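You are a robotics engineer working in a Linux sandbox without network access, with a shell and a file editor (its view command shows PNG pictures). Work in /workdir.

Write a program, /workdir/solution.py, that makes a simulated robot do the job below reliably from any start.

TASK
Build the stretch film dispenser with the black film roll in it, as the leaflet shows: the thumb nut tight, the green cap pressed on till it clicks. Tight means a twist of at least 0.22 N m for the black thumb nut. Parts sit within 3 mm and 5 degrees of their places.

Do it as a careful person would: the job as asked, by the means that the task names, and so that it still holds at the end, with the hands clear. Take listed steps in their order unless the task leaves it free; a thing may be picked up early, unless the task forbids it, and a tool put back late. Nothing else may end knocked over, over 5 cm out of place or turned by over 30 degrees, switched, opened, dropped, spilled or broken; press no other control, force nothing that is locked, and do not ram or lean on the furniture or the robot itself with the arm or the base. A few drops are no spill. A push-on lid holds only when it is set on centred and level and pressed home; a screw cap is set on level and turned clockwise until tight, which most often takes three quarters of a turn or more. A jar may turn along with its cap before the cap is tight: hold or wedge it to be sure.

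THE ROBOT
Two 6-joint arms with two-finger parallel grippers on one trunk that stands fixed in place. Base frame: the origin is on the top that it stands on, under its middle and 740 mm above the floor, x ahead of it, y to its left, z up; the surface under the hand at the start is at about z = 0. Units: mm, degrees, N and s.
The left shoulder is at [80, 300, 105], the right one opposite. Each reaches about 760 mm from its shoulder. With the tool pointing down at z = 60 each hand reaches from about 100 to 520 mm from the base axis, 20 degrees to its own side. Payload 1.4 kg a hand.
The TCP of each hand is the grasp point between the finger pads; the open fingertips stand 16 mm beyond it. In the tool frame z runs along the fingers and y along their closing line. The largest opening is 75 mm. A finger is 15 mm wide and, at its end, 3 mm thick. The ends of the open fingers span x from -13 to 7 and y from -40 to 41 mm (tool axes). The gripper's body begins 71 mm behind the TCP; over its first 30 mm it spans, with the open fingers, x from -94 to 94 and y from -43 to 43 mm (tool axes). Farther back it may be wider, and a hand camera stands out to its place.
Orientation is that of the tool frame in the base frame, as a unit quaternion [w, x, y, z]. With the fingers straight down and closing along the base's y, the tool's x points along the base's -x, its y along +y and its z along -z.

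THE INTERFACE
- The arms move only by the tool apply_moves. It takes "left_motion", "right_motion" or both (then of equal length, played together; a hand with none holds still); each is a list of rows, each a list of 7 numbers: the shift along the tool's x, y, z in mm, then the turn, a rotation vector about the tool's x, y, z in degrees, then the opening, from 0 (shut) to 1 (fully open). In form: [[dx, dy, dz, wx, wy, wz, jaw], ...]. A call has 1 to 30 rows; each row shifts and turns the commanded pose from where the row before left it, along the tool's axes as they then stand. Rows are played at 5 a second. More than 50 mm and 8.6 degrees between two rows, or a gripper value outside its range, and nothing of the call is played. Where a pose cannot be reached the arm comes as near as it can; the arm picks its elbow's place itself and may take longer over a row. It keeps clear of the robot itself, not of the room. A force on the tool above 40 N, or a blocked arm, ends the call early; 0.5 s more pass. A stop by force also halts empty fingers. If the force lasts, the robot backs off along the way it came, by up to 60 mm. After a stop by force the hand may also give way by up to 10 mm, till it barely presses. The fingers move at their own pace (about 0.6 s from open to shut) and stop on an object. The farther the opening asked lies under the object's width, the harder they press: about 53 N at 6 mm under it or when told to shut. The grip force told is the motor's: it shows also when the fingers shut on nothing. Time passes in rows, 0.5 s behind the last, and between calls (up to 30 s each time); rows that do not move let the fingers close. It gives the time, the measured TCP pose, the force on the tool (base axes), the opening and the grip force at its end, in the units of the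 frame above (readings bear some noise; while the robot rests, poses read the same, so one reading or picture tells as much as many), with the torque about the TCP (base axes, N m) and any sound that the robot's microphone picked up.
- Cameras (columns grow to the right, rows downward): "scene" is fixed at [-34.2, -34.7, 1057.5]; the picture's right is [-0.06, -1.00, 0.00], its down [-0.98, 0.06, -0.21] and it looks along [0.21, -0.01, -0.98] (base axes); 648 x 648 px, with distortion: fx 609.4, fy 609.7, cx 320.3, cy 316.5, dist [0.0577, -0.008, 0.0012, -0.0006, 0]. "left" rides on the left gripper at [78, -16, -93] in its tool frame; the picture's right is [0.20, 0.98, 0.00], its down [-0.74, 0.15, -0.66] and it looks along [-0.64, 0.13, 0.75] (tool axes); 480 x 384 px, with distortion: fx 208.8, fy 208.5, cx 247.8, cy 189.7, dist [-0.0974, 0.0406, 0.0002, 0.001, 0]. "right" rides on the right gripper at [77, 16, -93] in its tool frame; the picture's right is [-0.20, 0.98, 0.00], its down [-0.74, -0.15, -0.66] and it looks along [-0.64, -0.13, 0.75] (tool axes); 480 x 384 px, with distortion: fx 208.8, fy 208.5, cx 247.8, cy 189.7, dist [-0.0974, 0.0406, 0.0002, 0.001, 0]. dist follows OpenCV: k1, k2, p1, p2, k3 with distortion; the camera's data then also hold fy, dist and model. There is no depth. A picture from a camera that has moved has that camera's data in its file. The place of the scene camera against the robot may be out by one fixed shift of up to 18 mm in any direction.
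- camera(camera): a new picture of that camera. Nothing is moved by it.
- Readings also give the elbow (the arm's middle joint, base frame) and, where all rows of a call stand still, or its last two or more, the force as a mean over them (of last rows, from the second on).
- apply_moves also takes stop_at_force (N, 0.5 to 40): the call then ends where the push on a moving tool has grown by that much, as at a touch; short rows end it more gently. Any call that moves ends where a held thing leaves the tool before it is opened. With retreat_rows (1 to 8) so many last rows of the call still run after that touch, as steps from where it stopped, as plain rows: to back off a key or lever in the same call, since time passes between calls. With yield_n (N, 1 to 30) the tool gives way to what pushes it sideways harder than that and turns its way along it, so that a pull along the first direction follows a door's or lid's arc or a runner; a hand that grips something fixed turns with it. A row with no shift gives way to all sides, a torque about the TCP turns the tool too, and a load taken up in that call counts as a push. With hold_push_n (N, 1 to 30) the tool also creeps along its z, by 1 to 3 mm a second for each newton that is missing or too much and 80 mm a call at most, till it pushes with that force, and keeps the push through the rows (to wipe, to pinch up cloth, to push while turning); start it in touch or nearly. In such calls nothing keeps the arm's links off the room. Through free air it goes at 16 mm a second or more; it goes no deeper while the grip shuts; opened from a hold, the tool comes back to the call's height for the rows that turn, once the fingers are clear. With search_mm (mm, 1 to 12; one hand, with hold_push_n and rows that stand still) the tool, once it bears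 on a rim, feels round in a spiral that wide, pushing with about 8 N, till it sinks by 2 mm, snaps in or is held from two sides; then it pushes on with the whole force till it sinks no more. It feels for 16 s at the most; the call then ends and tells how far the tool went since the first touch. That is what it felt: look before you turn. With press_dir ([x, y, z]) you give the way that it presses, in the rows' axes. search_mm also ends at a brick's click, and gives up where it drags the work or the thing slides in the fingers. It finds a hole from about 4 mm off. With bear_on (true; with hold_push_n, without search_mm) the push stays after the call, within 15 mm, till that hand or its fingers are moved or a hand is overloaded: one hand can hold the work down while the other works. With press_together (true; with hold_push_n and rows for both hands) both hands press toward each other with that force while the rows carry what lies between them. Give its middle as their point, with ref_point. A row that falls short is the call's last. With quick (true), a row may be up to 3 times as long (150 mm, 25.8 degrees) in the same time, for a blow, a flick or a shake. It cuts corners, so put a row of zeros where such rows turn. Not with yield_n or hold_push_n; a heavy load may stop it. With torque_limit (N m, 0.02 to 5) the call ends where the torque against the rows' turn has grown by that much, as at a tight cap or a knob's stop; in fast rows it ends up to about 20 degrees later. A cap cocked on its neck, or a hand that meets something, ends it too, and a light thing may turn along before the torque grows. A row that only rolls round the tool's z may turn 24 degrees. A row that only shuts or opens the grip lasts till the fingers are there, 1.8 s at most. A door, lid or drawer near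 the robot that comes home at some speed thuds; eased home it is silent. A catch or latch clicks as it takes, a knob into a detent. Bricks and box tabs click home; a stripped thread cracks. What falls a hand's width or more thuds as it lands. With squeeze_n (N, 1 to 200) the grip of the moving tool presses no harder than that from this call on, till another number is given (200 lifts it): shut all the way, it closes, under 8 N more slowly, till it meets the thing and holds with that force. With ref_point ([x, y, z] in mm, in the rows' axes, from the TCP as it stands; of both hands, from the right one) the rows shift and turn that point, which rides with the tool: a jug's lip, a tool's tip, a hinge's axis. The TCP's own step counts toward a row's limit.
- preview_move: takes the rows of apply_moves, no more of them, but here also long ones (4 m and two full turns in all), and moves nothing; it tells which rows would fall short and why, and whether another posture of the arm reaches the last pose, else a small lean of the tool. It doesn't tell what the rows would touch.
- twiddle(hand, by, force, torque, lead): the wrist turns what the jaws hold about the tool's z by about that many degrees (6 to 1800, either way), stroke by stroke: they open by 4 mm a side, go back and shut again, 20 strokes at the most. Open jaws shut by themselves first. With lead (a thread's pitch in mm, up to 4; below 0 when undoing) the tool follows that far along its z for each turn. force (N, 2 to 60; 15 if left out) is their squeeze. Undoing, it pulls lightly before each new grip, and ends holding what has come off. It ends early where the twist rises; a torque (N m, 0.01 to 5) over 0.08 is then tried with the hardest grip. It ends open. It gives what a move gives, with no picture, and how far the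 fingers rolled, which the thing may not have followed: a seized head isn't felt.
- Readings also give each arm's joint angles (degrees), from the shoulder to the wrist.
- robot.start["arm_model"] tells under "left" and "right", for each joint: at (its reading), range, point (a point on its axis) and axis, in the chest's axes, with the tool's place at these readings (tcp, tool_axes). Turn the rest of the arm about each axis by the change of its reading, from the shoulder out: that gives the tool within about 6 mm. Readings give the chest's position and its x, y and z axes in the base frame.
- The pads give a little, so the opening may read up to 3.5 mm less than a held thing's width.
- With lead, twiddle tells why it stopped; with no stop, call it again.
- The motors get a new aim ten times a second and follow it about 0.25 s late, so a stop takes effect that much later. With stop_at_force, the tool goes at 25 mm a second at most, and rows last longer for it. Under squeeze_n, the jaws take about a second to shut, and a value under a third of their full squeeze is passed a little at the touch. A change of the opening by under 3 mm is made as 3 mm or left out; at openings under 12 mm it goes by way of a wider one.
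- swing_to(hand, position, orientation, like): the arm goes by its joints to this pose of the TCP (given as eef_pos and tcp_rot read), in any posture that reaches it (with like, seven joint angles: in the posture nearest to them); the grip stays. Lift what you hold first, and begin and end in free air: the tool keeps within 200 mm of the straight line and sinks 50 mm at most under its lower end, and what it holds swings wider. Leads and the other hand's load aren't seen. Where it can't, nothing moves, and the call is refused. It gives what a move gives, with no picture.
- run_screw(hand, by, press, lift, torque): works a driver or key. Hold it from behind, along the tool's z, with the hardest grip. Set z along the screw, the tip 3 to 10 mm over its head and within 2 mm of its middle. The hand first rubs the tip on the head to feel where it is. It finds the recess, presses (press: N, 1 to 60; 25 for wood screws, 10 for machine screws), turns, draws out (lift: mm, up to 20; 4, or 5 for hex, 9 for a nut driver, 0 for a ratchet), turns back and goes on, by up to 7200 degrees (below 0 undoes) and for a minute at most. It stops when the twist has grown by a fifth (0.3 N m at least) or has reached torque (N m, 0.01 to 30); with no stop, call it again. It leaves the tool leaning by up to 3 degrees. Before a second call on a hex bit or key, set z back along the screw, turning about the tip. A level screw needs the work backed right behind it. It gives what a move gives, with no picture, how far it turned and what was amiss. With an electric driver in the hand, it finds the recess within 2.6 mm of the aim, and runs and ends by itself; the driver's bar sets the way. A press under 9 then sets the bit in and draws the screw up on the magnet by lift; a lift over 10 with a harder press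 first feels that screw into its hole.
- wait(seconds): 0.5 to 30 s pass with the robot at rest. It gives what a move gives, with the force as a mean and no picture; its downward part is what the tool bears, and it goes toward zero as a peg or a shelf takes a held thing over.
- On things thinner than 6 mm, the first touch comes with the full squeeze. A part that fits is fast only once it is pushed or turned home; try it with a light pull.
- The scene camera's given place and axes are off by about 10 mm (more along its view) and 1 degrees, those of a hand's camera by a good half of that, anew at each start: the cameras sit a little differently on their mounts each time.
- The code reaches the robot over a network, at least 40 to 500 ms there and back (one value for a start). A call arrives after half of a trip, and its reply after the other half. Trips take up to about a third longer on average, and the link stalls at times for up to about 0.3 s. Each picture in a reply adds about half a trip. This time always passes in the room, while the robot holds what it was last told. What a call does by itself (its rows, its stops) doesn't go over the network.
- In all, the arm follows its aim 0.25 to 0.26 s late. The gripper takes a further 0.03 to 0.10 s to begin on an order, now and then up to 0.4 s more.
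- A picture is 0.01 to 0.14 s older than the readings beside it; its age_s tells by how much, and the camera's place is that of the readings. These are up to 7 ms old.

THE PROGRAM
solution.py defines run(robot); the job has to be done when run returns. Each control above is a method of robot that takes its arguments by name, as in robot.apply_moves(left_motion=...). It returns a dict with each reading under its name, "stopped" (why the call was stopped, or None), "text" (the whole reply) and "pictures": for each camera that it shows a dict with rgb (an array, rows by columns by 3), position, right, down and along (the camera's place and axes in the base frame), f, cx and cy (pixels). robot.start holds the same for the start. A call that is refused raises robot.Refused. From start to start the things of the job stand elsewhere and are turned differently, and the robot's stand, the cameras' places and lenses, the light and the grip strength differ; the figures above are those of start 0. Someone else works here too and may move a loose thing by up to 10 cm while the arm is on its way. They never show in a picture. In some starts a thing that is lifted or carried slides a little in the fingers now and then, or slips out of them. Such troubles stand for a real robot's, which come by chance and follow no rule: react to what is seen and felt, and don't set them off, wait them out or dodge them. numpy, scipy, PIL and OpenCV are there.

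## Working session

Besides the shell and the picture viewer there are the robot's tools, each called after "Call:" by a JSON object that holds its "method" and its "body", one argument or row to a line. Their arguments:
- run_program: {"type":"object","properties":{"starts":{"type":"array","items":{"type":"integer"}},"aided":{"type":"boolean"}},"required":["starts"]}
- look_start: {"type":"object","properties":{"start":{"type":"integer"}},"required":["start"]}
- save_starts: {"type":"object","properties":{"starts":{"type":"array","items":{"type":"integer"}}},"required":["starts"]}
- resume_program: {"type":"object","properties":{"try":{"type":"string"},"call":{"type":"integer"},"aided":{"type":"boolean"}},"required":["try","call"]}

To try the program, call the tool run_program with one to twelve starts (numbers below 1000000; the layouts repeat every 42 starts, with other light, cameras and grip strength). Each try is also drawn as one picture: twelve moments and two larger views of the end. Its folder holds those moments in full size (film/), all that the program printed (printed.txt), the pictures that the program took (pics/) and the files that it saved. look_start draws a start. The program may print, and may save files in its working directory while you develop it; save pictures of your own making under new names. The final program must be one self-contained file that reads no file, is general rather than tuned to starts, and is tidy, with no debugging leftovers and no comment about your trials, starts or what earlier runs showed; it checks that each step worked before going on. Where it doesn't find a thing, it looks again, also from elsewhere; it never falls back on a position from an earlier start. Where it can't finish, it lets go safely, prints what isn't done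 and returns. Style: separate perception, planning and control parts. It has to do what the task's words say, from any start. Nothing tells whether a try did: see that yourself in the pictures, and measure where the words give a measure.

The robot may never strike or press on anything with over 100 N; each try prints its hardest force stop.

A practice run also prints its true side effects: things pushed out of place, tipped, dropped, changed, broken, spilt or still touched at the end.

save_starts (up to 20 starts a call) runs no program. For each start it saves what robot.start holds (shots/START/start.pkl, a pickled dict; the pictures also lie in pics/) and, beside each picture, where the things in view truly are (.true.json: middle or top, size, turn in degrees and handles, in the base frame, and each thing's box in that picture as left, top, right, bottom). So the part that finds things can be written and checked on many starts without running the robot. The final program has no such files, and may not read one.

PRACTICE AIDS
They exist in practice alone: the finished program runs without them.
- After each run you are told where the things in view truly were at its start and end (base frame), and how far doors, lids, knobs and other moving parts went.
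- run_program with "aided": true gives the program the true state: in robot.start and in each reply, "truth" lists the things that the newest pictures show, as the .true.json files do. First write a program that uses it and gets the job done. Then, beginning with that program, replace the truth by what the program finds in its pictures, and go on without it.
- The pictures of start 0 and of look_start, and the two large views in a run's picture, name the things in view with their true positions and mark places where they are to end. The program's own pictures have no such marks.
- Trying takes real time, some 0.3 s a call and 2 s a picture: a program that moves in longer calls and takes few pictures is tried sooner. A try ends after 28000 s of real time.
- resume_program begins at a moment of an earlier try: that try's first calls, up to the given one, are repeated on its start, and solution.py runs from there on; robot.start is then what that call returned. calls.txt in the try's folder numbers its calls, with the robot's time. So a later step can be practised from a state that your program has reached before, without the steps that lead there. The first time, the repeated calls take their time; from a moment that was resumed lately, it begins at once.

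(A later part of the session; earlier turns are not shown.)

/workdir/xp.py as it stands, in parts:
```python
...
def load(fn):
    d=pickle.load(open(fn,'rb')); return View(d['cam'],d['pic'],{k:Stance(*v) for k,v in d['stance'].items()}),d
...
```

```bash
cd /workdir; cat src/s3_calibration.py src/s6_control.py; cat xp.py; cat w3.py w4.py dev.py
```

```text
from s2_vision import *  # BUILD: drop

# ======================================================================================
# Perception: where the hands, the cameras and the fixtures truly are
# ======================================================================================

SIDES = ("left", "right")


@dataclass
class Placed:
    """A body at a pose, in the base frame or in the tool frame of the hand that holds it.

    doubt is the standard deviation of that pose as a twist in the body's own frame.
    """

    body: Body
    frame: np.ndarray
    doubt: tuple = (0, 0, 0, 0, 0, 0)
    holder: str = None
    support: float = 0.0
    count: float = 0.0
    covariance: np.ndarray = None

    @property
    def position(self):
        return self.frame[:3, 3]

    @property
    def axis(self):
        return self.frame[:3, 2]


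class Calibration:
    """A Kalman filter over the errors of the arms and cameras and over the places of the two fixtures."""

    PRIOR = {
        "left arm": [1.5] * 6 + [0.8] * 3, "right arm": [1.5] * 6 + [0.8] * 3,
        "left": [4, 4, 7, 0.45, 0.45, 0.45], "right": [4, 4, 7, 0.45, 0.45, 0.45],
        "scene": [12, 12, 16, 0.9, 0.9, 0.9],
        BASE.name: [15, 15, 2], BOARD.name: [15, 15, 2],
    }
    TREMOR = [0.7, 0.7, 0.7, 0.2, 0.2, 0.2]
    SEAT_TREMOR = [0.15, 0.15, 0.3, 0.05, 0.05, 0.05]
    HAND_MASS_CENTRE = (-44, 0, -110)

    def __init__(self, chains):
        self.chains = chains
        ends = np.cumsum([len(doubts) for doubts in self.PRIOR.values()])
        self.index = {name: np.arange(end - len(doubts), end) for (name, doubts), end in zip(self.PRIOR.items(), ends)}
        self.values = np.zeros(ends[-1])
        self.covariance = np.diag(np.concatenate(list(self.PRIOR.values())) ** 2.0)
        self.fixtures = {}

    def arm_error(self, side, joints, values=None):
        """The motion that takes the tool from where it is read to where it is."""
        errors = (self.values if values is None else values)[self.index[side + " arm"]]
        read, points, axes = self.chains[side].forward(joints)
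        levers = (np.cross(carry(read, self.HAND_MASS_CENTRE) - points[1:4], -UP) * axes[1:4]).sum(1) / 300
        sag = np.r_[0, errors[6:] * levers, 0, 0]
        return self.chains[side].forward(joints + errors[:6] + sag)[0] @ inverse(read)

    def fixture(self, body, values=None):
        x, y, yaw = (self.values if values is None else values)[self.index[body.name]]
        return self.fixtures[body] @ twist([x, y, 0, 0, 0, yaw])

    def seat(self, name, values=None):
        return twist((self.values if values is None else values)[self.index[name]])

    def camera(self, view, values=None):
        told = view.told @ self.seat(view.name, values)
        return self.arm_error(view.name, view.stance[view.name].joints, values) @ told if view.name in SIDES else told

    def tool(self, side, stance, values=None):
        return self.arm_error(side, stance[side].joints, values) @ stance[side].frame

    def doubt(self, name):
        return np.sqrt(np.diag(self.covariance)[self.index[name]])

    def cover_fingers(self, view):
        if view.name in SIDES:
            own = view.stance[view.name]
            to_camera = inverse(view.told @ self.seat(view.name)) @ own.frame
            view.cover([carry(to_camera, hull) for hull in Fingers(own.gap).hulls()], 3)

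    def fit(self, view, things=(), blockers=(), fixtures=None, fingers=False, search=False):
        """Fits fixtures, fingers and loose things to one picture, without taking the outcome over yet."""
        fixtures = list(self.fixtures if fixtures is None else fixtures)
        return PictureFit(self, view, list(things), list(blockers), fixtures, fingers).solve(search)

    def adopt(self, fitted):
        """Takes over what a fit tells about the robot and the fixtures."""
        known, count = fitted.known, len(fitted.known)
        before = self.covariance[np.ix_(known, known)]
        gain = np.linalg.solve(before, self.covariance[known]).T
        self.values += gain @ (fitted.result.values[:count] - self.values[known])
        self.covariance -= gain @ (before - fitted.result.covariance[:count, :count]) @ gain.T


class PictureFit:
    """The fit of one picture. Its unknowns are some of the calibration's, a tremor, and the things' poses."""

    def __init__(self, calibration, view, things, blockers, fixtures, fingers):
        self.calibration, self.view, self.things, self.fixtures = calibration, view, things, fixtures
        self.blockers = blockers + [Placed(body, calibration.fixture(body))
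                                    for body in calibration.fixtures if body not in fixtures]
        self.fingers = [Fingers(view.stance[view.name].gap)] if fingers else []
        holders = {thing.holder for thing in things} | {view.name}
        names = [view.name] + [side + " arm" for side in SIDES if side in holders] + [body.name for body in fixtures]
        self.known = np.concatenate([calibration.index[name] for name in names])
        self.free = [np.flatnonzero(thing.doubt) for thing in things]
        self.result = None

    def unpack(self, values):
        """The camera's pose, its own tool's pose as it sees it, the calibration's values and the things' frames."""
        state, rest = self.calibration.values.copy(), values[len(self.known):]
        state[self.known] = values[:len(self.known)]
        camera = self.calibration.camera(self.view, state) @ twist(rest[:6])
        tool = None
        if self.view.name in SIDES:
            seated = self.view.told @ self.calibration.seat(self.view.name, state) @ twist(rest[6:12])
            tool = inverse(seated) @ self.view.stance[self.view.name].frame
        frames, rest = [], rest[12:]
        for thing, free in zip(self.things, self.free):
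            change = np.zeros(6)
            change[free], rest = rest[:len(free)], rest[len(free):]
            frames.append(thing.frame @ twist(change))
        return camera, tool, state, frames

    def place(self, values):
        camera, tool, state, frames = self.unpack(values)
        world = inverse(camera)

        def seen(thing, frame):
            if thing.holder is None:
                return world @ frame
            if thing.holder == self.view.name:
                return tool @ frame
            return world @ self.calibration.tool(thing.holder, self.view.stance, state) @ frame

        return ([seen(thing, frame) for thing, frame in zip(self.things, frames)]
                + [world @ self.calibration.fixture(body, state) for body in self.fixtures]
                + [tool for _ in self.fingers] + [seen(thing, thing.frame) for thing in self.blockers])

    def solve(self, search):
        calibration = self.calibration
        doubts = np.concatenate([calibration.TREMOR, calibration.SEAT_TREMOR]
                                + [np.array(thing.doubt)[free] for thing, free in zip(self.things, self.free)])
        mean = np.r_[calibration.values[self.known], np.zeros(len(doubts))]
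        covariance = block_diag(calibration.covariance[np.ix_(self.known, self.known)], np.diag(doubts ** 2.0))
        fitted = [thing.body for thing in self.things] + self.fixtures + self.fingers
        calibration.cover_fingers(self.view)
        scene = Scene(self.view, fitted, [thing.body for thing in self.blockers], self.place, mean, covariance)
        self.result = scene.search() if search else scene.refine(mean)
        return self

    @property
    def camera(self):
        return self.unpack(self.result.values)[0]

    def found(self, number=0):
        """One of the loose things at its fitted pose."""
        first = len(self.known) + 12 + sum(len(free) for free in self.free[:number])
        rows = first + np.arange(len(self.free[number]))
        covariance = np.zeros((6, 6))
        covariance[np.ix_(self.free[number], self.free[number])] = self.result.covariance[np.ix_(rows, rows)]
        return replace(self.things[number], frame=self.unpack(self.result.values)[3][number], covariance=covariance,
                       support=self.result.support[number], count=self.result.count[number])

    def support(self, body):
        """The share and the number of a fixture's edge samples that met an edge."""
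        number = len(self.things) + self.fixtures.index(body)
        return self.result.support[number], self.result.count[number]
from s3_calibration import *  # BUILD: drop

# ======================================================================================
# Control: moving the hands to true poses
# ======================================================================================

FULL_GAP = 75.0


class Rig:
    """The robot, its latest readings and its calibration. All goals are true poses of a tool."""

    ROWS_PER_CALL = 30

    def __init__(self, robot):
        self.robot = robot
        self.chains = {side: Chain(robot.start, side) for side in SIDES}
        self.calibration = Calibration(self.chains)
        self.jaw = {side: 1.0 for side in SIDES}
        self.reply = self.stance = None
        self.take(robot.start)

    def take(self, reply):
        self.reply = reply
        self.stance = {}
        for side in SIDES:
            rotation = Rotation.from_quat(np.roll(reply[side + "_tcp_rot"], -1)).as_matrix()
            self.stance[side] = Stance(pose(reply[side + "_eef_pos"], rotation),
                                       np.array(reply[side + "_joint angles"])[Chain.JOINTS],
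                                       reply[side + "_finger_gap"])

    def tool(self, side):
        return self.calibration.tool(side, self.stance)

    def gap(self, side):
        return self.stance[side].gap

    def force(self, side):
        return np.array(self.reply[side + "_force"], float)

    def look(self, name):
        return View(name, self.robot.camera(camera=name)["pictures"][name], self.stance)

    def reading_for(self, side, goal):
        """What the tool's pose reads when it truly is at the goal."""
        joints = self.chains[side].solve(goal)
        return inverse(self.calibration.arm_error(side, self.stance[side].joints if joints is None else joints)) @ goal

    def rows(self, side, goals, stride, start=None, swing=7.0):
        rows, last = [], self.stance[side].frame if start is None else self.reading_for(side, start)
        for goal in (self.reading_for(side, goal) for goal in goals):
            step = untwist(inverse(last) @ goal)
            count = int(np.ceil(max(np.linalg.norm(step[:3]) / stride, np.linalg.norm(step[3:]) / swing, 0.01)))
            frames = [between(last, goal, k / count) for k in range(count + 1)]
            rows += [untwist(inverse(a) @ b) for a, b in zip(frames, frames[1:])]
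            last = goal
        return rows

    def play(self, side, rows, **options):
        """Plays rows of shifts and turns, and tells why they were stopped, if they were."""
        for first in range(0, len(rows), self.ROWS_PER_CALL):
            motion = [[*map(float, row), self.jaw[side]] for row in rows[first:first + self.ROWS_PER_CALL]]
            self.take(self.robot.apply_moves(**{side + "_motion": motion}, **options))
            if self.reply["stopped"]:
                return self.reply["stopped"]
        return None

    def move(self, side, *goals, stride=30.0, start=None, **options):
        return self.play(side, self.rows(side, goals, stride, start), **options)

    def settle(self, side, goal, point=(0, 0, 0), tolerance=0.8, tries=3):
        """Corrects the tool's pose till a point of it is where the goal puts it."""
        for _ in range(tries):
            tool = self.tool(side)
            if (np.linalg.norm(carry(goal, point) - carry(tool, point)) < tolerance
                    and np.linalg.norm(untwist(inverse(tool) @ goal)[3:]) < 1.5 * tolerance):
                break
            self.move(side, goal)

    def set_gap(self, side, gap, **options):
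        self.jaw[side] = float(np.clip(gap / FULL_GAP, 0, 1))
        self.play(side, [np.zeros(6)], **options)
# helpers for experiments on the robot
import os
from dev import *
from s6_control import *
NAMES=dict(cork='cork brake disc',yellow='yellow core plug',roll='black film roll',red='red core plug',roller='white guide roller',bar='bridge bar',collar='brass collar',nut='black thumb nut',cap='green end cap',base='dispenser base')
class X(Rig):
    def __init__(s,robot,cal=None):
        if 'arm_model' not in robot.start:
            robot.start={**pickle.load(open('/workdir/shots/0/start.pkl','rb')),**robot.start}
        super().__init__(robot); s.n=0; s.truth={}; os.makedirs('d',exist_ok=True); s.calls=0
        s.jaw={k:min(1,s.gap(k)/75) if s.reply[k+'_finger_force']<2 else 0. for k in SIDES}
        if cal:
            c=s.calibration; c.values,c.covariance,fx=pickle.load(open(cal,'rb')); c.fixtures={BASE:fx[0],BOARD:fx[1]}
    def play(s,side,rows,**k):
        r=super().play(side,rows,**k); extra=[l for l in s.reply['text'].split('\n') if not l.startswith(('left_','right_','left joints','right joints','chest','t:'))]
        if extra: print('      >>',side,extra)
        return r
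    def move(s,side,*g,**k):
        r=super().move(side,*g,**k); e=np.linalg.norm(s.tool(side)[:3,3]-g[-1][:3,3])
        if e>14 and 'start' not in k: print('SHORT',side,e,g[-1][:3,3],s.chains[side].room(s.chains[side].solve(g[-1]))); raise SystemExit
        return r
    def save(s):
        c=s.calibration; pickle.dump((c.values,c.covariance,[c.fixtures[BASE],c.fixtures[BOARD]]),open('cal.pkl','wb'))
    def shot(s,name,tag=''):
        r=s.robot.camera(camera=name); tr=r.get('truth') or []
        if isinstance(tr,dict): tr=tr.get('things',[])
        for t in tr: s.truth[t['name']]=t
        pickle.dump(dict(pic=r['pictures'][name],cam=name,stance={k:tuple(v) for k,v in s.stance.items()},truth=tr,values=s.calibration.values.copy()),open(f'd/{s.n:03d}_{name[0]}_{tag}.pkl','wb')); s.n+=1
        return View(name,r['pictures'][name],s.stance)
    def cal(s,side,tag='cal',search=False,**k):
        f=s.calibration.fit(s.shot(side,tag),fingers=s.gap(side)>70,search=search,**k); s.calibration.adopt(f); return f
    def tr(s,key,cam='scene'):
        if cam: s.shot(cam,'tr')
        t=s.truth[NAMES[key]]; return np.array(t['centre'],float),t['tilt'],t['yaw']
    def head(s,side,p): return bearing(np.array(p)[:2]-s.chains[side].foot[:2])
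    def at(s,side,p,tilt,dh=0,off=(0,0,0),head=None):
        R=leaning((s.head(side,p) if head is None else head)+dh,tilt); return pose(np.array(p,float)-R@off,R)
    def go(s,side,g,point=(0,0,0),**k):
        room=s.chains[side].room(s.chains[side].solve(g))
        if room<1: print('ROOM',room)
        r=s.move(side,g,**k)
        if r: print('STOP',r)
        else: s.settle(side,g,point)
    def say(s,side,tag,point=(0,0,0)):
        r=s.reply; extra=[l for l in r['text'].split('\n') if not l.startswith(('left','right','chest','t:'))]
        print(tag,'t',r['t'],carry(s.tool(side),point).round(1),'F',s.force(side),'T',r[side+'_wrist_torque'],'gap',s.gap(side),r[side+'_finger_force'])
    def boot(s,base):
        c=s.calibration
        for k in SIDES: c.adopt(c.fit(View(k,s.robot.start['pictures'][k],s.stance),fingers=True,search=True))
        c.fixtures={BASE:pose((*base,0)),BOARD:pose((base[0]+25,base[1]-215,0))}
        for k in SIDES: s.move(k,pose(s.tool(k)[:3,3]+[-10,0,100],leaning(0,25)))
        for k in SIDES:
            b=np.array([*base,0.]); u=unit((b-s.chains[k].foot)*[1,1,0])
            for i,(back,z,tilt,dh) in enumerate([(130,240,22,0),(60,235,28,-25),(60,235,28,25),(130,200,15,0)]):
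                s.go(k,s.at(k,b-back*u+[0,0,z],tilt,dh)); f=s.cal(k,search=i<2); print(k,f.result.support)
            s.park(k)
        s.save()
    def park(s,k):
        s.move(k,pose((300,330 if k=='left' else -330,260),leaning(0,35)))
def load(fn):
    d=pickle.load(open(fn,'rb')); return View(d['cam'],d['pic'],{k:Stance(*v) for k,v in d['stance'].items()}),d
BODY=dict(cork=CORK,yellow=YELLOW,roll=ROLL,red=RED,roller=ROLLER,bar=BAR,collar=COLLAR,nut=NUT,cap=CAP)
WIDTH=dict(cork=54,yellow=58,roll=56,red=58,roller=26,bar=28,collar=22,nut=38,cap=18)
def raised(T,z): return shifted(T,[0,0,z])
def high(x,side,z=240):
    T=x.tool(side); return pose((T[0,3],T[1,3],max(T[2,3],z)),T[:3,:3])
def pick(x,key,side,tilt,dh,h,tz=10,squeeze=20,head=None,drag=(0,0,0),z=240):
    """h: height of the grasp point on the part, tz: its place along the fingers"""
    c,_,yaw=x.tr(key); c=c+x.calibration.fixture(BASE)[:3,3]-[305,15,0]; c[2]=max(0,x.truth[NAMES[key]]['foot_top_z'][0])
    pl=Placed(BODY[key],pose(c,turn([0,0,wrapped(yaw+90,180) if key=='bar' else 0])),(3,3,.3,0,0,3*(key=='bar')))
    gp=(0.5 if tz<15 else 2.5,0,tz)
    def G():
        if key=='bar': return x.at(side,pl.position+[0,0,h],tilt,0,gp,head=bearing(pl.frame[:,1]*(1 if side=='right' else -1)))
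        return x.at(side,pl.position+[0,0,h],tilt,dh,gp,head)
    g=G(); x.set_gap(side,min(75,WIDTH[key]+24),squeeze_n=200); pre=g@pose((0,0,-45))
    x.move(side,high(x,side,z),x.at(side,(*pre[:2,3],max(z,pre[2,3])),35)); x.go(side,pre,gp)
    for stage in (22,0):
        f=x.calibration.fit(x.shot(side,key+'_look'),[pl],search=stage>0,fixtures=[]); q=f.found(); x.calibration.adopt(f)
        seen=x.calibration.camera(f.view)@inverse(f.camera)@q.frame
        print(key,'seen',(seen[:3,3]-c).round(1),'sup %.2f'%q.support); pl=replace(pl,frame=pose(seen[:3,3],q.frame[:3,:3]),doubt=(1.5,1.5,.5,0,0,1.*(key=='bar')))
        g=G(); x.go(side,g@pose((0,0,-stage)),gp,stride=10)
    x.shot(side,key+'_at'); x.say(side,'at',gp); x.set_gap(side,0,squeeze_n=squeeze); x.play(side,[np.zeros(6)]*2); x.say(side,'shut',gp)
    T=x.tool(side); held=inverse(T)@pose(pl.position,turn([0,0,bearing(T[:,1])-90-(90 if key=='bar' and side=='right' else -90 if key=='bar' else 0)])); held[1,3]=0
    x.move(side,shifted(T,np.array(drag)+[0,0,2]),shifted(T,np.array(drag)+[0,0,30]),stride=8)
    return Placed(BODY[key],held,(2,.3,2,.4,3,.3*(key=='bar')),side)
def inhand(x,pl,cams,tag='',blockers=(),search=True):
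    for cam in cams:
        f=x.calibration.fit(x.shot(cam,pl.body.name.split()[-1]+tag),[pl],blockers,search=search); x.calibration.adopt(f); q=f.found()
        fr=f.place(f.result.values); rel=inverse(fr[1])@fr[0]
        print('  ',cam,'moved',untwist(inverse(pl.frame)@q.frame).round(2),'sup',f.result.support,'in base',rel[:3,3].round(2),'axis',np.degrees(rel[:2,2]).round(1))
        if cam==pl.holder: pl=replace(pl,frame=q.frame)
    return pl
def over(x,pl,rod,z,dh=0,head=None):
    p=carry(x.calibration.fixture(BASE),(*rod,z)); hd=(x.head(pl.holder,p) if head is None else head)+dh
    return pose(p,turn([0,0,hd]))@inverse(pl.frame)
def watch(x,side,rod,z=235,back=175,tilt=42,dh=0):
    p=carry(x.calibration.fixture(BASE),(*rod,z)); u=turn([0,0,x.head(side,p)+dh])[:,0]
    x.move(side,high(x,side)); x.go(side,x.at(side,p-back*u,tilt,head=bearing(u)))
def align(x,pl,rod,z,other,n=2,dh=0,head=None,key=None,blockers=()):
    s=pl.holder
    for i in range(n):
        pl=inhand(x,pl,[s]+([other] if other else []),blockers=blockers)
        if key: print('   truth',x.tr(key,None))
        x.go(s,over(x,pl,rod,z,dh,head),pl.position)
    return pl
def down(x,pl,rod,zs,key,other,dh=0,head=None,off=(0,0,0),stride=3,**k):
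    s=pl.holder; aim=x.tool(s)
    for z in zs:
        g=shifted(over(x,pl,rod,z,dh,head),off); r=x.move(s,g,stride=stride,start=aim,**k); aim=g; x.say(s,f'down {z}',pl.position); x.shot(s,key+'_down'); x.shot(other,key+'_down'); print('   truth',x.tr(key,None))
        if r or carry(x.tool(s),pl.position)[2]>z+5: print('BLOCKED'); break
    if not r: x.move(s,x.tool(s),start=aim)
def leave(x,s,key,gap=75,back=40,z=225):
    x.set_gap(s,gap,squeeze_n=200); x.say(s,'open'); x.move(s,x.tool(s)@pose((0,0,-back)),stride=15); x.shot(s,key+'_away'); print(key,'ends',x.tr(key)); x.move(s,high(x,s,z)); x.save(); x.robot.wait(seconds=.5)
SEAT=dict(cork=(SPINDLE,18),yellow=(SPINDLE,28),roll=(SPINDLE,38),red=(SPINDLE,125),roller=(POST,38),bar=((0,0),161),collar=(SPINDLE,171),nut=(SPINDLE,183),cap=(POST,171))
def stack(x,key):
    out=[]
    for k,(rod,z) in SEAT.items():
        if k==key: return out
        out.append(Placed(BODY[k],x.calibration.fixture(BASE)@pose((*rod,z))))
def fuse(x,pl,cams,key):
    """both cameras in turn; returns the part and its pose in the base's frame as the pictures show it"""
    rels=[]
    for cam in cams:
        f=x.calibration.fit(x.shot(cam,key+'_h'),[pl],stack(x,key),search=True); x.calibration.adopt(f); q=f.found()
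        fr=f.place(f.result.values); rel=inverse(fr[1])@fr[0]; rels.append(rel)
        print('  ',cam,'moved',untwist(inverse(pl.frame)@q.frame).round(1),'sup',f.result.support,'in base',rel[:3,3].round(2),'axis',np.degrees(rel[:2,2]).round(1),'yaw %.1f'%bearing(rel[:,0]))
        pl=replace(pl,frame=q.frame,doubt=tuple(np.where(np.array(pl.doubt)>0,np.sqrt(np.diag(q.covariance))+[.7,.1,.2,.1,.3,.1],0)))
    return replace(pl,doubt=(2,.3,2,.4,2,.3*(key=='bar')))
def fine(x,s,g,point,tol=.5):
    for i in range(7):
        e=carry(x.tool(s),point)-carry(g,point)
        if np.hypot(*e[:2])<tol and abs(e[2])<1.5: break
        x.move(s,g)
    print('   fine',i,e.round(1))
def insert(x,pl,rod,top,key,other,head=None,depth=10,dh=0):
    s=pl.holder
    for attempt in range(4):
        for i in range(2):
            pl=fuse(x,pl,[s,other],key); print('   truth',x.tr(key,None)); g=over(x,pl,rod,top+4,dh,head); fine(x,s,g,pl.position)
        aim=shifted(g,[0,0,-4-depth]); x.move(s,aim,start=g,stride=3); x.say(s,'try',pl.position); print('   truth',x.tr(key,other))
        if carry(x.tool(s),pl.position)[2]<top-2.5: return pl
        x.move(s,shifted(g,[0,0,2]),start=aim,stride=5)
    raise SystemExit
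def preview(x,side,*goals):
    rows=[];last=x.stance[side].frame
    for g in goals:
        g=x.reading_for(side,g); rows.append([*map(float,untwist(inverse(last)@g)),x.jaw[side]]); last=g
    return x.robot.preview_move(**{side+'_motion':rows})['text']
from dev import *
def beads(*knots):
    out=[]
    for a,b in zip(knots,knots[1:]):
        a,b=np.array(a,float),np.array(b,float); n=int(np.ceil(np.linalg.norm(b[:3]-a[:3])/max(4,(a[3]+b[3])/2)))
        out.append(np.linspace(a,b,n+1))
    return np.concatenate(out)
def hand(gap,sgn):
    near=[(5,1.5,14.5,1.5),(3,3.7,-10,3.7),(-3,10,-38,9.5),(-8,17,-60,15)]; far=[(-4,1.5,14.5,1.5),(-25,4,-10,3.7),(-50,10,-40,8),(-70,14,-58,11)]
    f=np.concatenate([beads(*near),beads(*far),beads(*((np.array(near)+far)/2))])+(0,gap/2,0,0)
    w=gap/2+25
    parts=dict(fingers=np.concatenate([f,f*(1,-1,1,1)]),slides=np.concatenate([beads((x,-w,-71,12),(x,w,-71,12)) for x in (-6,-32,-58,-84)]),motor=beads((-44,0,-100,33),(-44,0,-166,36)),cam=beads((-16,0,-122,14),(70,14*sgn,-115,14),(87,16*sgn,-103,24)))
    return parts
B=pickle.load(open('bound.pkl','rb'))
rows=[]
for gap,gs,k,t in B:
    H=hand(gap,1); 
    if k is not None and 'body' not in t: print(t[:150]); continue
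    if k is not None and k<3: continue
    g=gs[k] if k is not None else gs[-1]
    d={n:(np.hypot(*carry(g,p[:,:3])[:,:2].T)-p[:,3]) for n,p in H.items()}
    n=min(d,key=lambda n:d[n].min()); i=d[n].argmin(); P=carry(g,H[n][i,:3])
    rows.append((k is not None,n,d[n].min(),P[2],bearing(P),gap,*[d[m].min() for m in H]))
for r in sorted(rows,key=lambda r:(r[0],r[1],r[3]))[::2]: print(r[0],r[1],np.round(r[2:],0))
from xp import *
def matcol(rgb):
    r,g,b=np.moveaxis(rgb+8,-1,0); a=np.log(r/g); c=np.log(b/g)
    m=(a<-.08)&(c<.0)&(g>45); 
    for i in range(3):
        ma,mc=np.median(a[m]),np.median(c[m]); m=(np.hypot(a-ma,c-mc)<.09)&(g>45)
    return np.array([ma,mc,np.log(np.percentile(g[m],70))]),m.mean()
F={}; M=[]
for n in range(40):
    st=pickle.load(open(f'shots/{n}/start.pkl','rb'))
    for cam in ('scene','left','right'):
        rgb=cv2.GaussianBlur(st['pictures'][cam]['rgb'].astype(np.float32),(0,0),.8); m,share=matcol(rgb); M.append((*m,share))
        r,g,b=np.moveaxis(rgb+8,-1,0); f=np.dstack([np.log(r/g),np.log(b/g),np.log(g)])-m
        for t in json.load(open(f'shots/{n}/pics/000_{cam}.true.json'))['things']:
            if 'box' not in t or cam!='scene': continue
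            l,tp,rr,bt=t['box']; cx,cy=(l+rr)/2,(tp+bt)/2; w=min(rr-l,bt-tp)*.27
            for a in range(0,360,60):
                x,y=int(cx+w*np.cos(np.radians(a))),int(cy+w*np.sin(np.radians(a)))
                if 0<=x<f.shape[1] and 0<=y<f.shape[0]: F.setdefault(t['name'],[]).append(f[y,x])
M=np.array(M); print('mat',M.mean(0),M.std(0),M.min(0),M.max(0))
im=np.full((900,1500,3),255,np.uint8); rng=np.random.default_rng(1)
for k,v in F.items():
    v=np.array(v); print(k,len(v),np.percentile(v,[15,50,85],axis=0).T.round(2).tolist())
# helpers for offline work
import sys,pickle,glob,json,time; sys.path.insert(0,'/workdir/src'); sys.path.insert(0,'/workdir')
from s3_calibration import *
from mont import mont
np.set_printoptions(suppress=True,linewidth=200,precision=2)
def quat(q): return Rotation.from_quat([q[1],q[2],q[3],q[0]]).as_matrix()
def stance_of(r): return {s:Stance(pose(r[s+'_eef_pos'],quat(r[s+'_tcp_rot'])),np.array(r[s+'_joint angles'])[Chain.JOINTS],r[s+'_finger_gap']) for s in SIDES}
def draw(f,sc=2,gamma=.7,crop=None):
    v=f.view; im=cv2.resize((255*(v.rgb[:,:,::-1]/255)**gamma).astype(np.uint8),None,fx=sc,fy=sc,interpolation=cv2.INTER_CUBIC)
    S=Scene(v,[t.body for t in f.things]+f.fixtures+f.fingers,[t.body for t in f.blockers],f.place,f.result.values,np.eye(len(f.result.values)))
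    e,px,n,own,_=S.samples(f.result.values)
    if len(px):
        off,st=v.nearest_edges(px,n,e.tint,.8)
        for p,o,s in zip(px,off,st): cv2.circle(im,tuple(((p+.5)*sc-.5).round().astype(int)),1,(0,255,255) if abs(o)<.8 and s>.22 else (255,0,255),-1)
    return im if crop is None else im[crop[1]*sc:crop[3]*sc,crop[0]*sc:crop[2]*sc]
```

```bash
cd /workdir; cat solution.py; cat bundle.py u3.py; ls runs | tail -20; ls runs/030_start33 runs/030_start33/d; python3 -c "
import json
d=json.load(open('shots/33/pics/000_scene.true.json'))
print(json.dumps(d)[:5000])"
```

```text
import sys; sys.path.insert(0,'/workdir')
from xp import *
ST=[(-5,250,240,0),(25,330,240,-22),(48,300,240,22),(72,215,240,-10),(35,170,240,0)]
def run(robot):
    x=X(robot); pickle.dump({k:v for k,v in robot.start.items() if k!='text'},open('start.pkl','wb'))
    def sweep(k,g):
        T=x.tool(k); c=x.chains[k]; x.move(k,*[c.eased(c.swept(T,g,s)) for s in np.linspace(0,1,6)[1:]],start=T)
    def station(k,b,r,z,dh):
        c=x.chains[k]; sg=1 if k=='right' else -1
        return c.eased(pose(c.foot+r*turn(sg*b*UP)[:,0]+z*UP,leaning(sg*(b+dh),10)))
    for k in SIDES:
        T=x.tool(k); x.move(k,shifted(T,40*UP),x.chains[k].eased(pose((*T[:2,3],240),leaning(0,10))),start=T); sweep(k,station(k,-20,200,260,0))
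    x.shot('scene','sv')
    for k in SIDES:
        for st in ST:
            g=station(k,*st); sweep(k,g); x.shot(k,'sv')
        sweep(k,station(k,-20,200,260,0))
from xp import *
from scipy.spatial import cKDTree
import s3_calibration as s3
def bundle(makers,g0,sig,items,C,rounds=6,spread0=2.5,freeze=False):
    """makers: {name: make(g)->Body}; items: dict(view, things=[Placed], blockers, fixtures=[names], fingers)"""
    keys=[k for k in g0 if sig.get(k,1.5)>0]; g=dict(g0); nC=len(C.values); n=nC+len(keys)
    P0=np.concatenate(list(C.PRIOR.values())); loc=[None]*len(items); frames={b.name:f for b,f in C.fixtures.items()}; fits=[None]*len(items)
    for it in range(rounds):
        spread=max(.8,spread0*.7**it); B={k:m(g) for k,m in makers.items()}; B2={k:{q:m({**g,k:g[k]+.01}) for q,m in makers.items()} for k in keys}
        C.fixtures={B.get(k,{BASE.name:BASE,BOARD.name:BOARD}[k]):f for k,f in frames.items()}; FX={b.name:b for b in C.fixtures}
        pr=np.r_[P0*(1e-3 if freeze else 1),[sig.get(k,1.5) for k in keys]]; A=np.diag(pr**-2.); b=np.r_[-C.values*(not freeze),[g0[k]-g[k] for k in keys]]/pr**2; keep=[]; res=[]
        for i,I in enumerate(items):
            v=I['view']; th=[replace(t,body=B.get(t.body.name,t.body)) for t in I.get('things',[])]
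            f=PictureFit(C,v,th,I.get('blockers',[]),[FX[k] for k in I.get('fixtures',[])],I.get('fingers',False)); C.cover_fingers(v); fits[i]=f
            dl=np.concatenate([C.TREMOR,C.SEAT_TREMOR]+[np.array(t.doubt)[fr] for t,fr in zip(th,f.free)]); nk=len(f.known)
            if loc[i] is None:
                loc[i]=np.zeros(len(dl))
                if th:
                    cov=C.covariance; C.covariance=np.eye(nC)*1e-6; f.solve(True); C.covariance=cov; loc[i]=f.result.values[nk:]
            x=np.r_[C.values[f.known],loc[i]]; bodies=[t.body for t in th]+f.fixtures+f.fingers
            S=Scene(v,bodies,[t.body for t in f.blockers],f.place,x,np.eye(len(x))); e,px,nr,own,sl=S.samples(x); f.result=Fit(x,np.eye(len(x)),0,0,0)
            if len(px)<5: keep.append(None); continue
            off,st=v.nearest_edges(px,nr,e.tint,spread); w=e.weight*np.minimum(st/.45,1)**2/(1+(off/(.7*spread))**2)/.55**2; res.append(np.abs(off[w>.5])); FR=f.place(x)
            J=np.zeros((len(px),n)); K=(sl*nr[:,:,None]).sum(1); J[:,f.known]=K[:,:nk]; L=K[:,nk:]
            for bi,body in enumerate(bodies):
                m=own==bi
                if getattr(body,'name',None) not in makers or not m.any(): continue
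                eye=inverse(FR[bi])[:3,3]; step=5*np.linalg.norm(eye)/v.focal[0]
                for j,k in enumerate(keys):
                    b2=B2[k][body.name]
                    if b2==body: continue
                    P=np.concatenate([s.edges(eye,step).points for s in b2.solids+b2.marks]); d,q=cKDTree(P).query(e.points[m]+0)
                    d2,q2=cKDTree(np.concatenate([s.edges(eye,step).points[s.edges(eye,step).weight>0] for s in b2.solids+b2.marks])).query(e.points[m])
                    P=np.concatenate([s.edges(eye,step).points[s.edges(eye,step).weight>0] for s in b2.solids+b2.marks])
                    J[m,nC+j]=np.where(d2<.05,((v.project(carry(FR[bi],P[q2]))-px[m])*nr[m]).sum(1)*100,0)
            H=L.T@(L*w[:,None])+np.diag(dl**-2.); h=L.T@(w*off)-loc[i]/dl**2; X_=J.T@(L*w[:,None]); Hi=np.linalg.inv(H)
            A+=J.T@(J*w[:,None])-X_@Hi@X_.T; b+=J.T@(w*off)-X_@Hi@h; keep.append((Hi,h,X_))
        d=np.linalg.solve(A,b); C.values=C.values+d[:nC]; g.update({k:g[k]+dd for k,dd in zip(keys,d[nC:])})
        for i,kp in enumerate(keep):
            if kp: loc[i]=loc[i]+kp[0]@(kp[1]-kp[2].T@d)
    sd=np.sqrt(np.diag(np.linalg.inv(A)))[nC:]
    print({k:f'{g[k]:.2f}±{s:.2f}' for k,s in zip(keys,sd)},'res %.3f'%np.median(np.concatenate(res)),'tremor',np.std([l[:6] for l in loc],0))
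    return g,fits
from bundle import *
st=pickle.load(open('shots/0/start.pkl','rb')); C=Calibration({s:Chain(st,s) for s in SIDES}); C.values,C.covariance,fx=pickle.load(open('cal_boot.pkl','rb')); C.fixtures={BASE:fx[0],BOARD:fx[1]}; S0=stance_of(st)
items=[]
for fn in sorted(glob.glob('runs/005_start0/d/*_b*.pkl')):
    d=pickle.load(open(fn,'rb')); items.append(dict(view=View(d['side'],d['pic'],{**S0,d['side']:Stance(pose(d['p'],d['R']),d['q'],d['gap'])}),fixtures=[BASE.name,BOARD.name],fingers=True))
for fn in sorted(glob.glob('runs/008_start0/d/*_[lr]_*.pkl')):
    if any(k in fn for k in('cal','cap','bar','nut')): items.append(dict(view=load(fn)[0],fixtures=[BASE.name,BOARD.name],fingers=True))
mk={BASE.name:lambda g:Body(BASE.name,(Block((g['hx'],g['hy']),0,g['h'],tint=BLUER,bevel=g['bev']),Round(g['r'],g['h'],g['z1'],(0,g['y1']),top=.5,foot=.5),Round(g['r2'],g['zs'],g['z2'],(g['x2'],g['y2']),top=.5,foot=0),Round(g['rs'],g['h'],g['zs'],(g['x2'],g['y2']),top=.5,side=.5,foot=.5))),
 BOARD.name:lambda g:Body(BOARD.name,(Block((g['bx'],g['by']),0,g['bz'],tint=REDDER),))}
g0=dict(hx=55,hy=95,h=18,r=4,r2=4,z1=196,y1=43,y2=-43,x2=0,zs=37,z2=180,rs=9,bx=85,by=75,bz=8,bev=2)
g,F=bundle(mk,g0,dict(h=1,bz=1,y1=0,z1=0),items,C,8,4)
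for n in C.index: print(n,C.values[C.index[n]])
mont([draw(F[i],3,.7)[:800,150:1300] for i in (3,9,21,25,len(F)-1,len(F)-5)],['']*6,3,.55,'v/m.png')
022_start0
023_start0
024_start0
025_start0
026_start0
027_start0
028_start0
029_start0
030_start0
030_start1
030_start12
030_start2
030_start21
030_start26
030_start3
030_start33
030_start37
030_start38
030_start6
030_start7
runs/030_start33:
calls.txt
d
film
film.png
pics
printed.txt
solution.py
start.pkl

runs/030_start33/d:
000_s_sv.pkl
001_l_sv.pkl
002_l_sv.pkl
003_l_sv.pkl
004_l_sv.pkl
005_l_sv.pkl
006_r_sv.pkl
007_r_sv.pkl
008_r_sv.pkl
009_r_sv.pkl
010_r_sv.pkl
{"time_s": 0.0, "things": [{"name": "cork brake disc", "centre": [156.0, 26.0, 5.0], "size": [54.0, 54.0, 10.0], "yaw": -178.0, "tilt": 0, "foot_top_z": [0.0, 10.0], "box": [288, 379, 320, 412]}, {"name": "yellow core plug", "centre": [222.0, 155.0, 14.0], "size": [58.0, 58.0, 28.0], "yaw": -166.0, "tilt": 0, "foot_top_z": [0.0, 28.0], "box": [199, 392, 236, 428]}, {"name": "black film roll", "centre": [441.0, 105.0, 53.0], "size": [56.0, 56.0, 105.0], "yaw": -149.0, "tilt": 0, "foot_top_z": [0.0, 105.0], "box": [135, 256, 186, 305]}, {"name": "red core plug", "centre": [481.0, 5.0, 18.0], "size": [58.0, 58.0, 36.0], "yaw": 77.0, "tilt": 0, "foot_top_z": [0.0, 36.0], "box": [185, 218, 220, 252]}, {"name": "white guide roller", "centre": [388.0, -295.0, 69.0], "size": [26.0, 26.0, 123.0], "yaw": -88.0, "tilt": 0, "foot_top_z": [8.0, 131.0], "box": [366, 141, 387, 189]}, {"name": "bridge bar", "centre": [330.0, -250.0, 23.0], "size": [124.0, 28.0, 10.0], "yaw": -90.0, "tilt": 0, "foot_top_z": [18.0, 28.0], "box": [340, 191, 407, 245]}, {"name": "brass collar", "centre": [266.0, -332.0, 11.0], "size": [22.0, 22.0, 12.0], "yaw": -26.0, "tilt": 49, "foot_top_z": [-3.0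, 26.0], "box": [426, 215, 439, 229]}, {"name": "black thumb nut", "centre": [499.0, -243.0, 10.0], "size": [40.0, 40.0, 20.0], "yaw": -82.0, "tilt": 0, "foot_top_z": [0.0, 20.0], "box": [302, 139, 323, 162]}, {"name": "green end cap", "centre": [488.0, -60.0, 9.0], "size": [18.0, 18.0, 17.0], "yaw": -91.0, "tilt": 0, "foot_top_z": [0.0, 17.0], "box": [227, 208, 238, 221]}, {"name": "amber shade", "centre": [445.0, 320.0, 43.0], "size": [55.0, 55.0, 85.0], "yaw": 90.0, "tilt": 0, "foot_top_z": [0.0, 85.0], "box": [28, 342, 78, 379]}, {"name": "amber shade", "centre": [395.0, 240.0, 43.0], "size": [55.0, 55.0, 85.0], "yaw": 90.0, "tilt": 0, "foot_top_z": [0.0, 85.0], "box": [81, 333, 134, 374]}, {"name": "amber shade", "centre": [345.0, 320.0, 43.0], "size": [55.0, 55.0, 85.0], "yaw": 90.0, "tilt": 0, "foot_top_z": [0.0, 85.0], "box": [52, 391, 110, 429]}, {"name": "silver knob", "centre": [280.0, 250.0, 9.0], "size": [26.0, 26.0, 18.0], "yaw": 90.0, "tilt": 0, "foot_top_z": [0.0, 18.0], "box": [139, 408, 158, 425]}, {"name": "silver knob", "centre": [260.0, 320.0, 9.0], "size": [26.0, 26.0, 18.0], "yaw": 90.0, "tilt": 0, "foot_top_z": [0.0, 18.0], "box": [109, 445, 129, 462]}, {"name": "brass sleeve", "centre": [435.0, 435.0, 15.0], "size": [47.0, 47.0, 30.0], "yaw": 90.0, "tilt": 0, "foot_top_z": [0.0, 30.0]}, {"name": "brass sleeve", "centre": [435.0, 520.0, 15.0], "size": [47.0, 47.0, 30.0], "yaw": 90.0, "tilt": 0, "foot_top_z": [0.0, 30.0]}]}
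```

```bash
cd /workdir; cat mont.py; python3 mont.py 3 0.8 shots/0/pics/000_scene.png shots/33/pics/000_scene.png shots/26/pics/000_scene.png shots/6/pics/000_scene.png shots/12/pics/000_scene.png shots/21/pics/000_scene.png; python3 - <<'E'
import json,glob
for n in range(40):
    T={}
    for f in glob.glob(f'shots/{n}/pics/000_*.true.json'):
        for t in json.load(open(f))['things']: T[t['name']]=t
    ks=['dispenser base','cork brake disc','yellow core plug','black film roll','red core plug','brass collar','black thumb nut','green end cap']
    print(n,' '.join((f"{k.split()[-1][:3]}({T[k]['centre'][0]:.0f},{T[k]['centre'][1]:.0f}"+(f",z{T[k]['foot_top_z'][0]:.0f}" if abs(T[k]['foot_top_z'][0])>0.5 else '')+(f",t{T[k]['tilt']}" if T[k]['tilt'] else '')+')') if k in T else '-' for k in ks))
E
```

```text
import sys,pickle,glob,numpy as np,cv2
def load(f):
    if f.endswith('pkl'): return pickle.load(open(f,'rb'))['pic']['rgb'][:,:,::-1].copy()
    return cv2.imread(f)
def mont(ims,names,cols,scale,out,gamma=1):
    T=[]
    for im,n in zip(ims,names):
        if gamma!=1: im=(255*(im/255.)**gamma).astype(np.uint8)
        im=cv2.resize(im,None,fx=scale,fy=scale,interpolation=cv2.INTER_CUBIC if scale>1 else cv2.INTER_AREA)
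        cv2.putText(im,n,(4,14),0,.5,(0,255,255),1); T.append(im)
    h=max(t.shape[0] for t in T); w=max(t.shape[1] for t in T); rows=(len(T)+cols-1)//cols
    W=np.zeros((rows*h,cols*w,3),np.uint8)
    for i,t in enumerate(T): W[i//cols*h:i//cols*h+t.shape[0],i%cols*w:i%cols*w+t.shape[1]]=t
    cv2.imwrite(out,W)
if __name__=='__main__':
    cols=int(sys.argv[1]); scale=float(sys.argv[2]); fs=sys.argv[3:]
    mont([load(f) for f in fs],[f.split('/')[-1][:-4] for f in fs],cols,scale,'v/m.png',.8)
0 - dis(169,-22) plu(457,14) rol(224,171) plu(495,-272) col(68,-56) nut(195,4,z-2,t8) cap(389,57)
1 - dis(183,132) plu(347,196) rol(517,200) plu(456,-17) col(194,-245) nut(82,-42) cap(161,54)
2 bas(305,-85) dis(362,82) plu(135,61) rol(420,-38) plu(485,-395) col(500,-168) nut(432,-206) cap(158,-135)
3 bas(305,65) dis(317,259) plu(129,116) rol(461,161) plu(456,-15) col(252,-278) nut(442,-278) cap(486,-120)
4 - dis(201,189) plu(416,53) rol(480,248) plu(489,-220) col(408,-24) nut(184,26) cap(494,-6)
5 - dis(438,61) plu(160,84) rol(342,184) plu(463,151) col(272,-383) nut(487,-131) -
6 - dis(186,-132) plu(407,132) rol(472,-35) plu(445,-153) col(401,-30) nut(269,-298,z8) cap(519,-309)
7 - dis(168,104) plu(415,208) rol(501,188) plu(112,-11) col(430,-4) nut(294,-359) cap(199,-118)
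8 - dis(156,-16) plu(277,174) rol(435,167) plu(109,-99) col(439,-83) nut(363,-331) cap(167,-201)
9 - dis(327,195) plu(474,-12) rol(468,205) plu(176,38) col(431,58) nut(181,154) cap(133,-28)
10 bas(305,115) dis(315,324) plu(170,146) rol(429,253) plu(464,139) col(441,57) nut(561,-78) cap(103,-45)
11 - dis(452,-36) plu(253,181) rol(91,92) plu(460,-119) col(493,91) nut(413,154) cap(220,-267)
12 - dis(406,129) plu(196,136) rol(508,153) plu(161,44) col(284,-358) nut(485,-79) cap(303,-311)
13 - dis(485,219) plu(420,-40) rol(127,102) plu(450,77) col(259,-112) nut(486,-236) cap(511,33)
14 - dis(79,132) plu(275,176) rol(180,95) plu(411,192) col(432,54) nut(210,-297) cap(394,-203,z8)
15 - dis(474,19) plu(248,179) rol(484,128) plu(405,106) col(110,-6) nut(471,-209) cap(482,-131)
16 - dis(466,10) plu(168,13) rol(479,118) plu(502,-193) col(400,-59) nut(237,196) cap(149,-138)
17 bas(305,65) dis(489,275) plu(244,231) rol(458,99) plu(423,-13) col(378,210) nut(238,-271) cap(252,-93,z8)
18 bas(305,115) dis(173,127) plu(193,386) rol(427,300) plu(442,100) col(387,-274) nut(162,-14) cap(451,-23)
19 bas(305,115) dis(375,276) plu(216,328) rol(484,207) plu(442,24) col(498,143) nut(108,-36) cap(409,113)
20 bas(305,115) dis(364,283) plu(181,194) rol(167,82) plu(446,12) col(337,-230) nut(134,-17) cap(451,-216)
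21 bas(305,115) dis(352,291) plu(145,185) rol(468,164) plu(477,8) col(288,-29,z8) nut(118,-75) cap(266,-284)
22 - dis(142,-128) plu(153,33) rol(345,203) plu(190,252) col(341,-360) nut(165,-242) cap(480,-41)
23 - dis(341,189) plu(454,95) rol(169,-33) plu(430,-21) col(289,-310) nut(265,-140,z8) cap(476,-264)
24 - dis(237,203) plu(170,-34) rol(486,38) plu(331,176) col(270,-293) nut(97,-147) cap(399,-49)
25 - dis(143,124) plu(426,207) rol(422,-101) plu(388,99) col(90,-40) nut(134,47) cap(363,39)
26 - dis(120,128) plu(428,75) rol(149,-1) plu(434,-11) col(269,-111,z-4,t90) nut(369,-329) cap(188,-119)
27 - dis(170,195) plu(262,189) rol(481,120) plu(111,73) col(335,-309) nut(162,-57) cap(474,-143)
28 - dis(224,200) plu(356,194) rol(420,-62) plu(482,180) col(133,86) nut(121,-36) cap(548,-228)
29 bas(305,15) dis(128,108) plu(309,177) rol(432,212) plu(424,49) col(364,-372) nut(474,-57) cap(146,-199)
30 - dis(162,79) plu(356,201) rol(450,-43) plu(148,-80) col(484,-167) nut(180,-155) cap(484,114)
31 bas(305,-85) dis(408,62) plu(436,-110) rol(289,112) plu(117,-142) col(461,-198) nut(271,-437) cap(488,-347)
32 bas(305,115) dis(505,143) plu(418,36) rol(500,251) plu(226,275) col(108,-134) nut(488,-58) cap(121,72)
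33 - dis(156,26) plu(222,155) rol(441,105) plu(481,5) col(266,-332,z-3,t49) nut(499,-243) cap(488,-60)
34 bas(305,115) dis(132,165) plu(490,202) rol(370,273) plu(445,35) col(208,81) nut(192,259) cap(159,-44)
35 - dis(488,33) plu(431,175) rol(289,198) plu(443,-81) col(426,-297) nut(171,-280) cap(213,-21)
36 bas(305,115) dis(111,148) plu(418,300) rol(284,284) plu(477,74) col(416,220) nut(351,-236) cap(506,-47)
37 - dis(486,-96) plu(296,201) rol(444,210) plu(140,107) col(513,-333) nut(272,-239,z8) cap(308,-310)
38 - dis(466,206) plu(66,125) rol(302,252) plu(98,-93) col(142,45) nut(386,-2) cap(146,-193)
39 - dis(441,64) plu(374,168) rol(123,191) plu(134,-97) col(421,-74) nut(499,-247) cap(450,-150)
```

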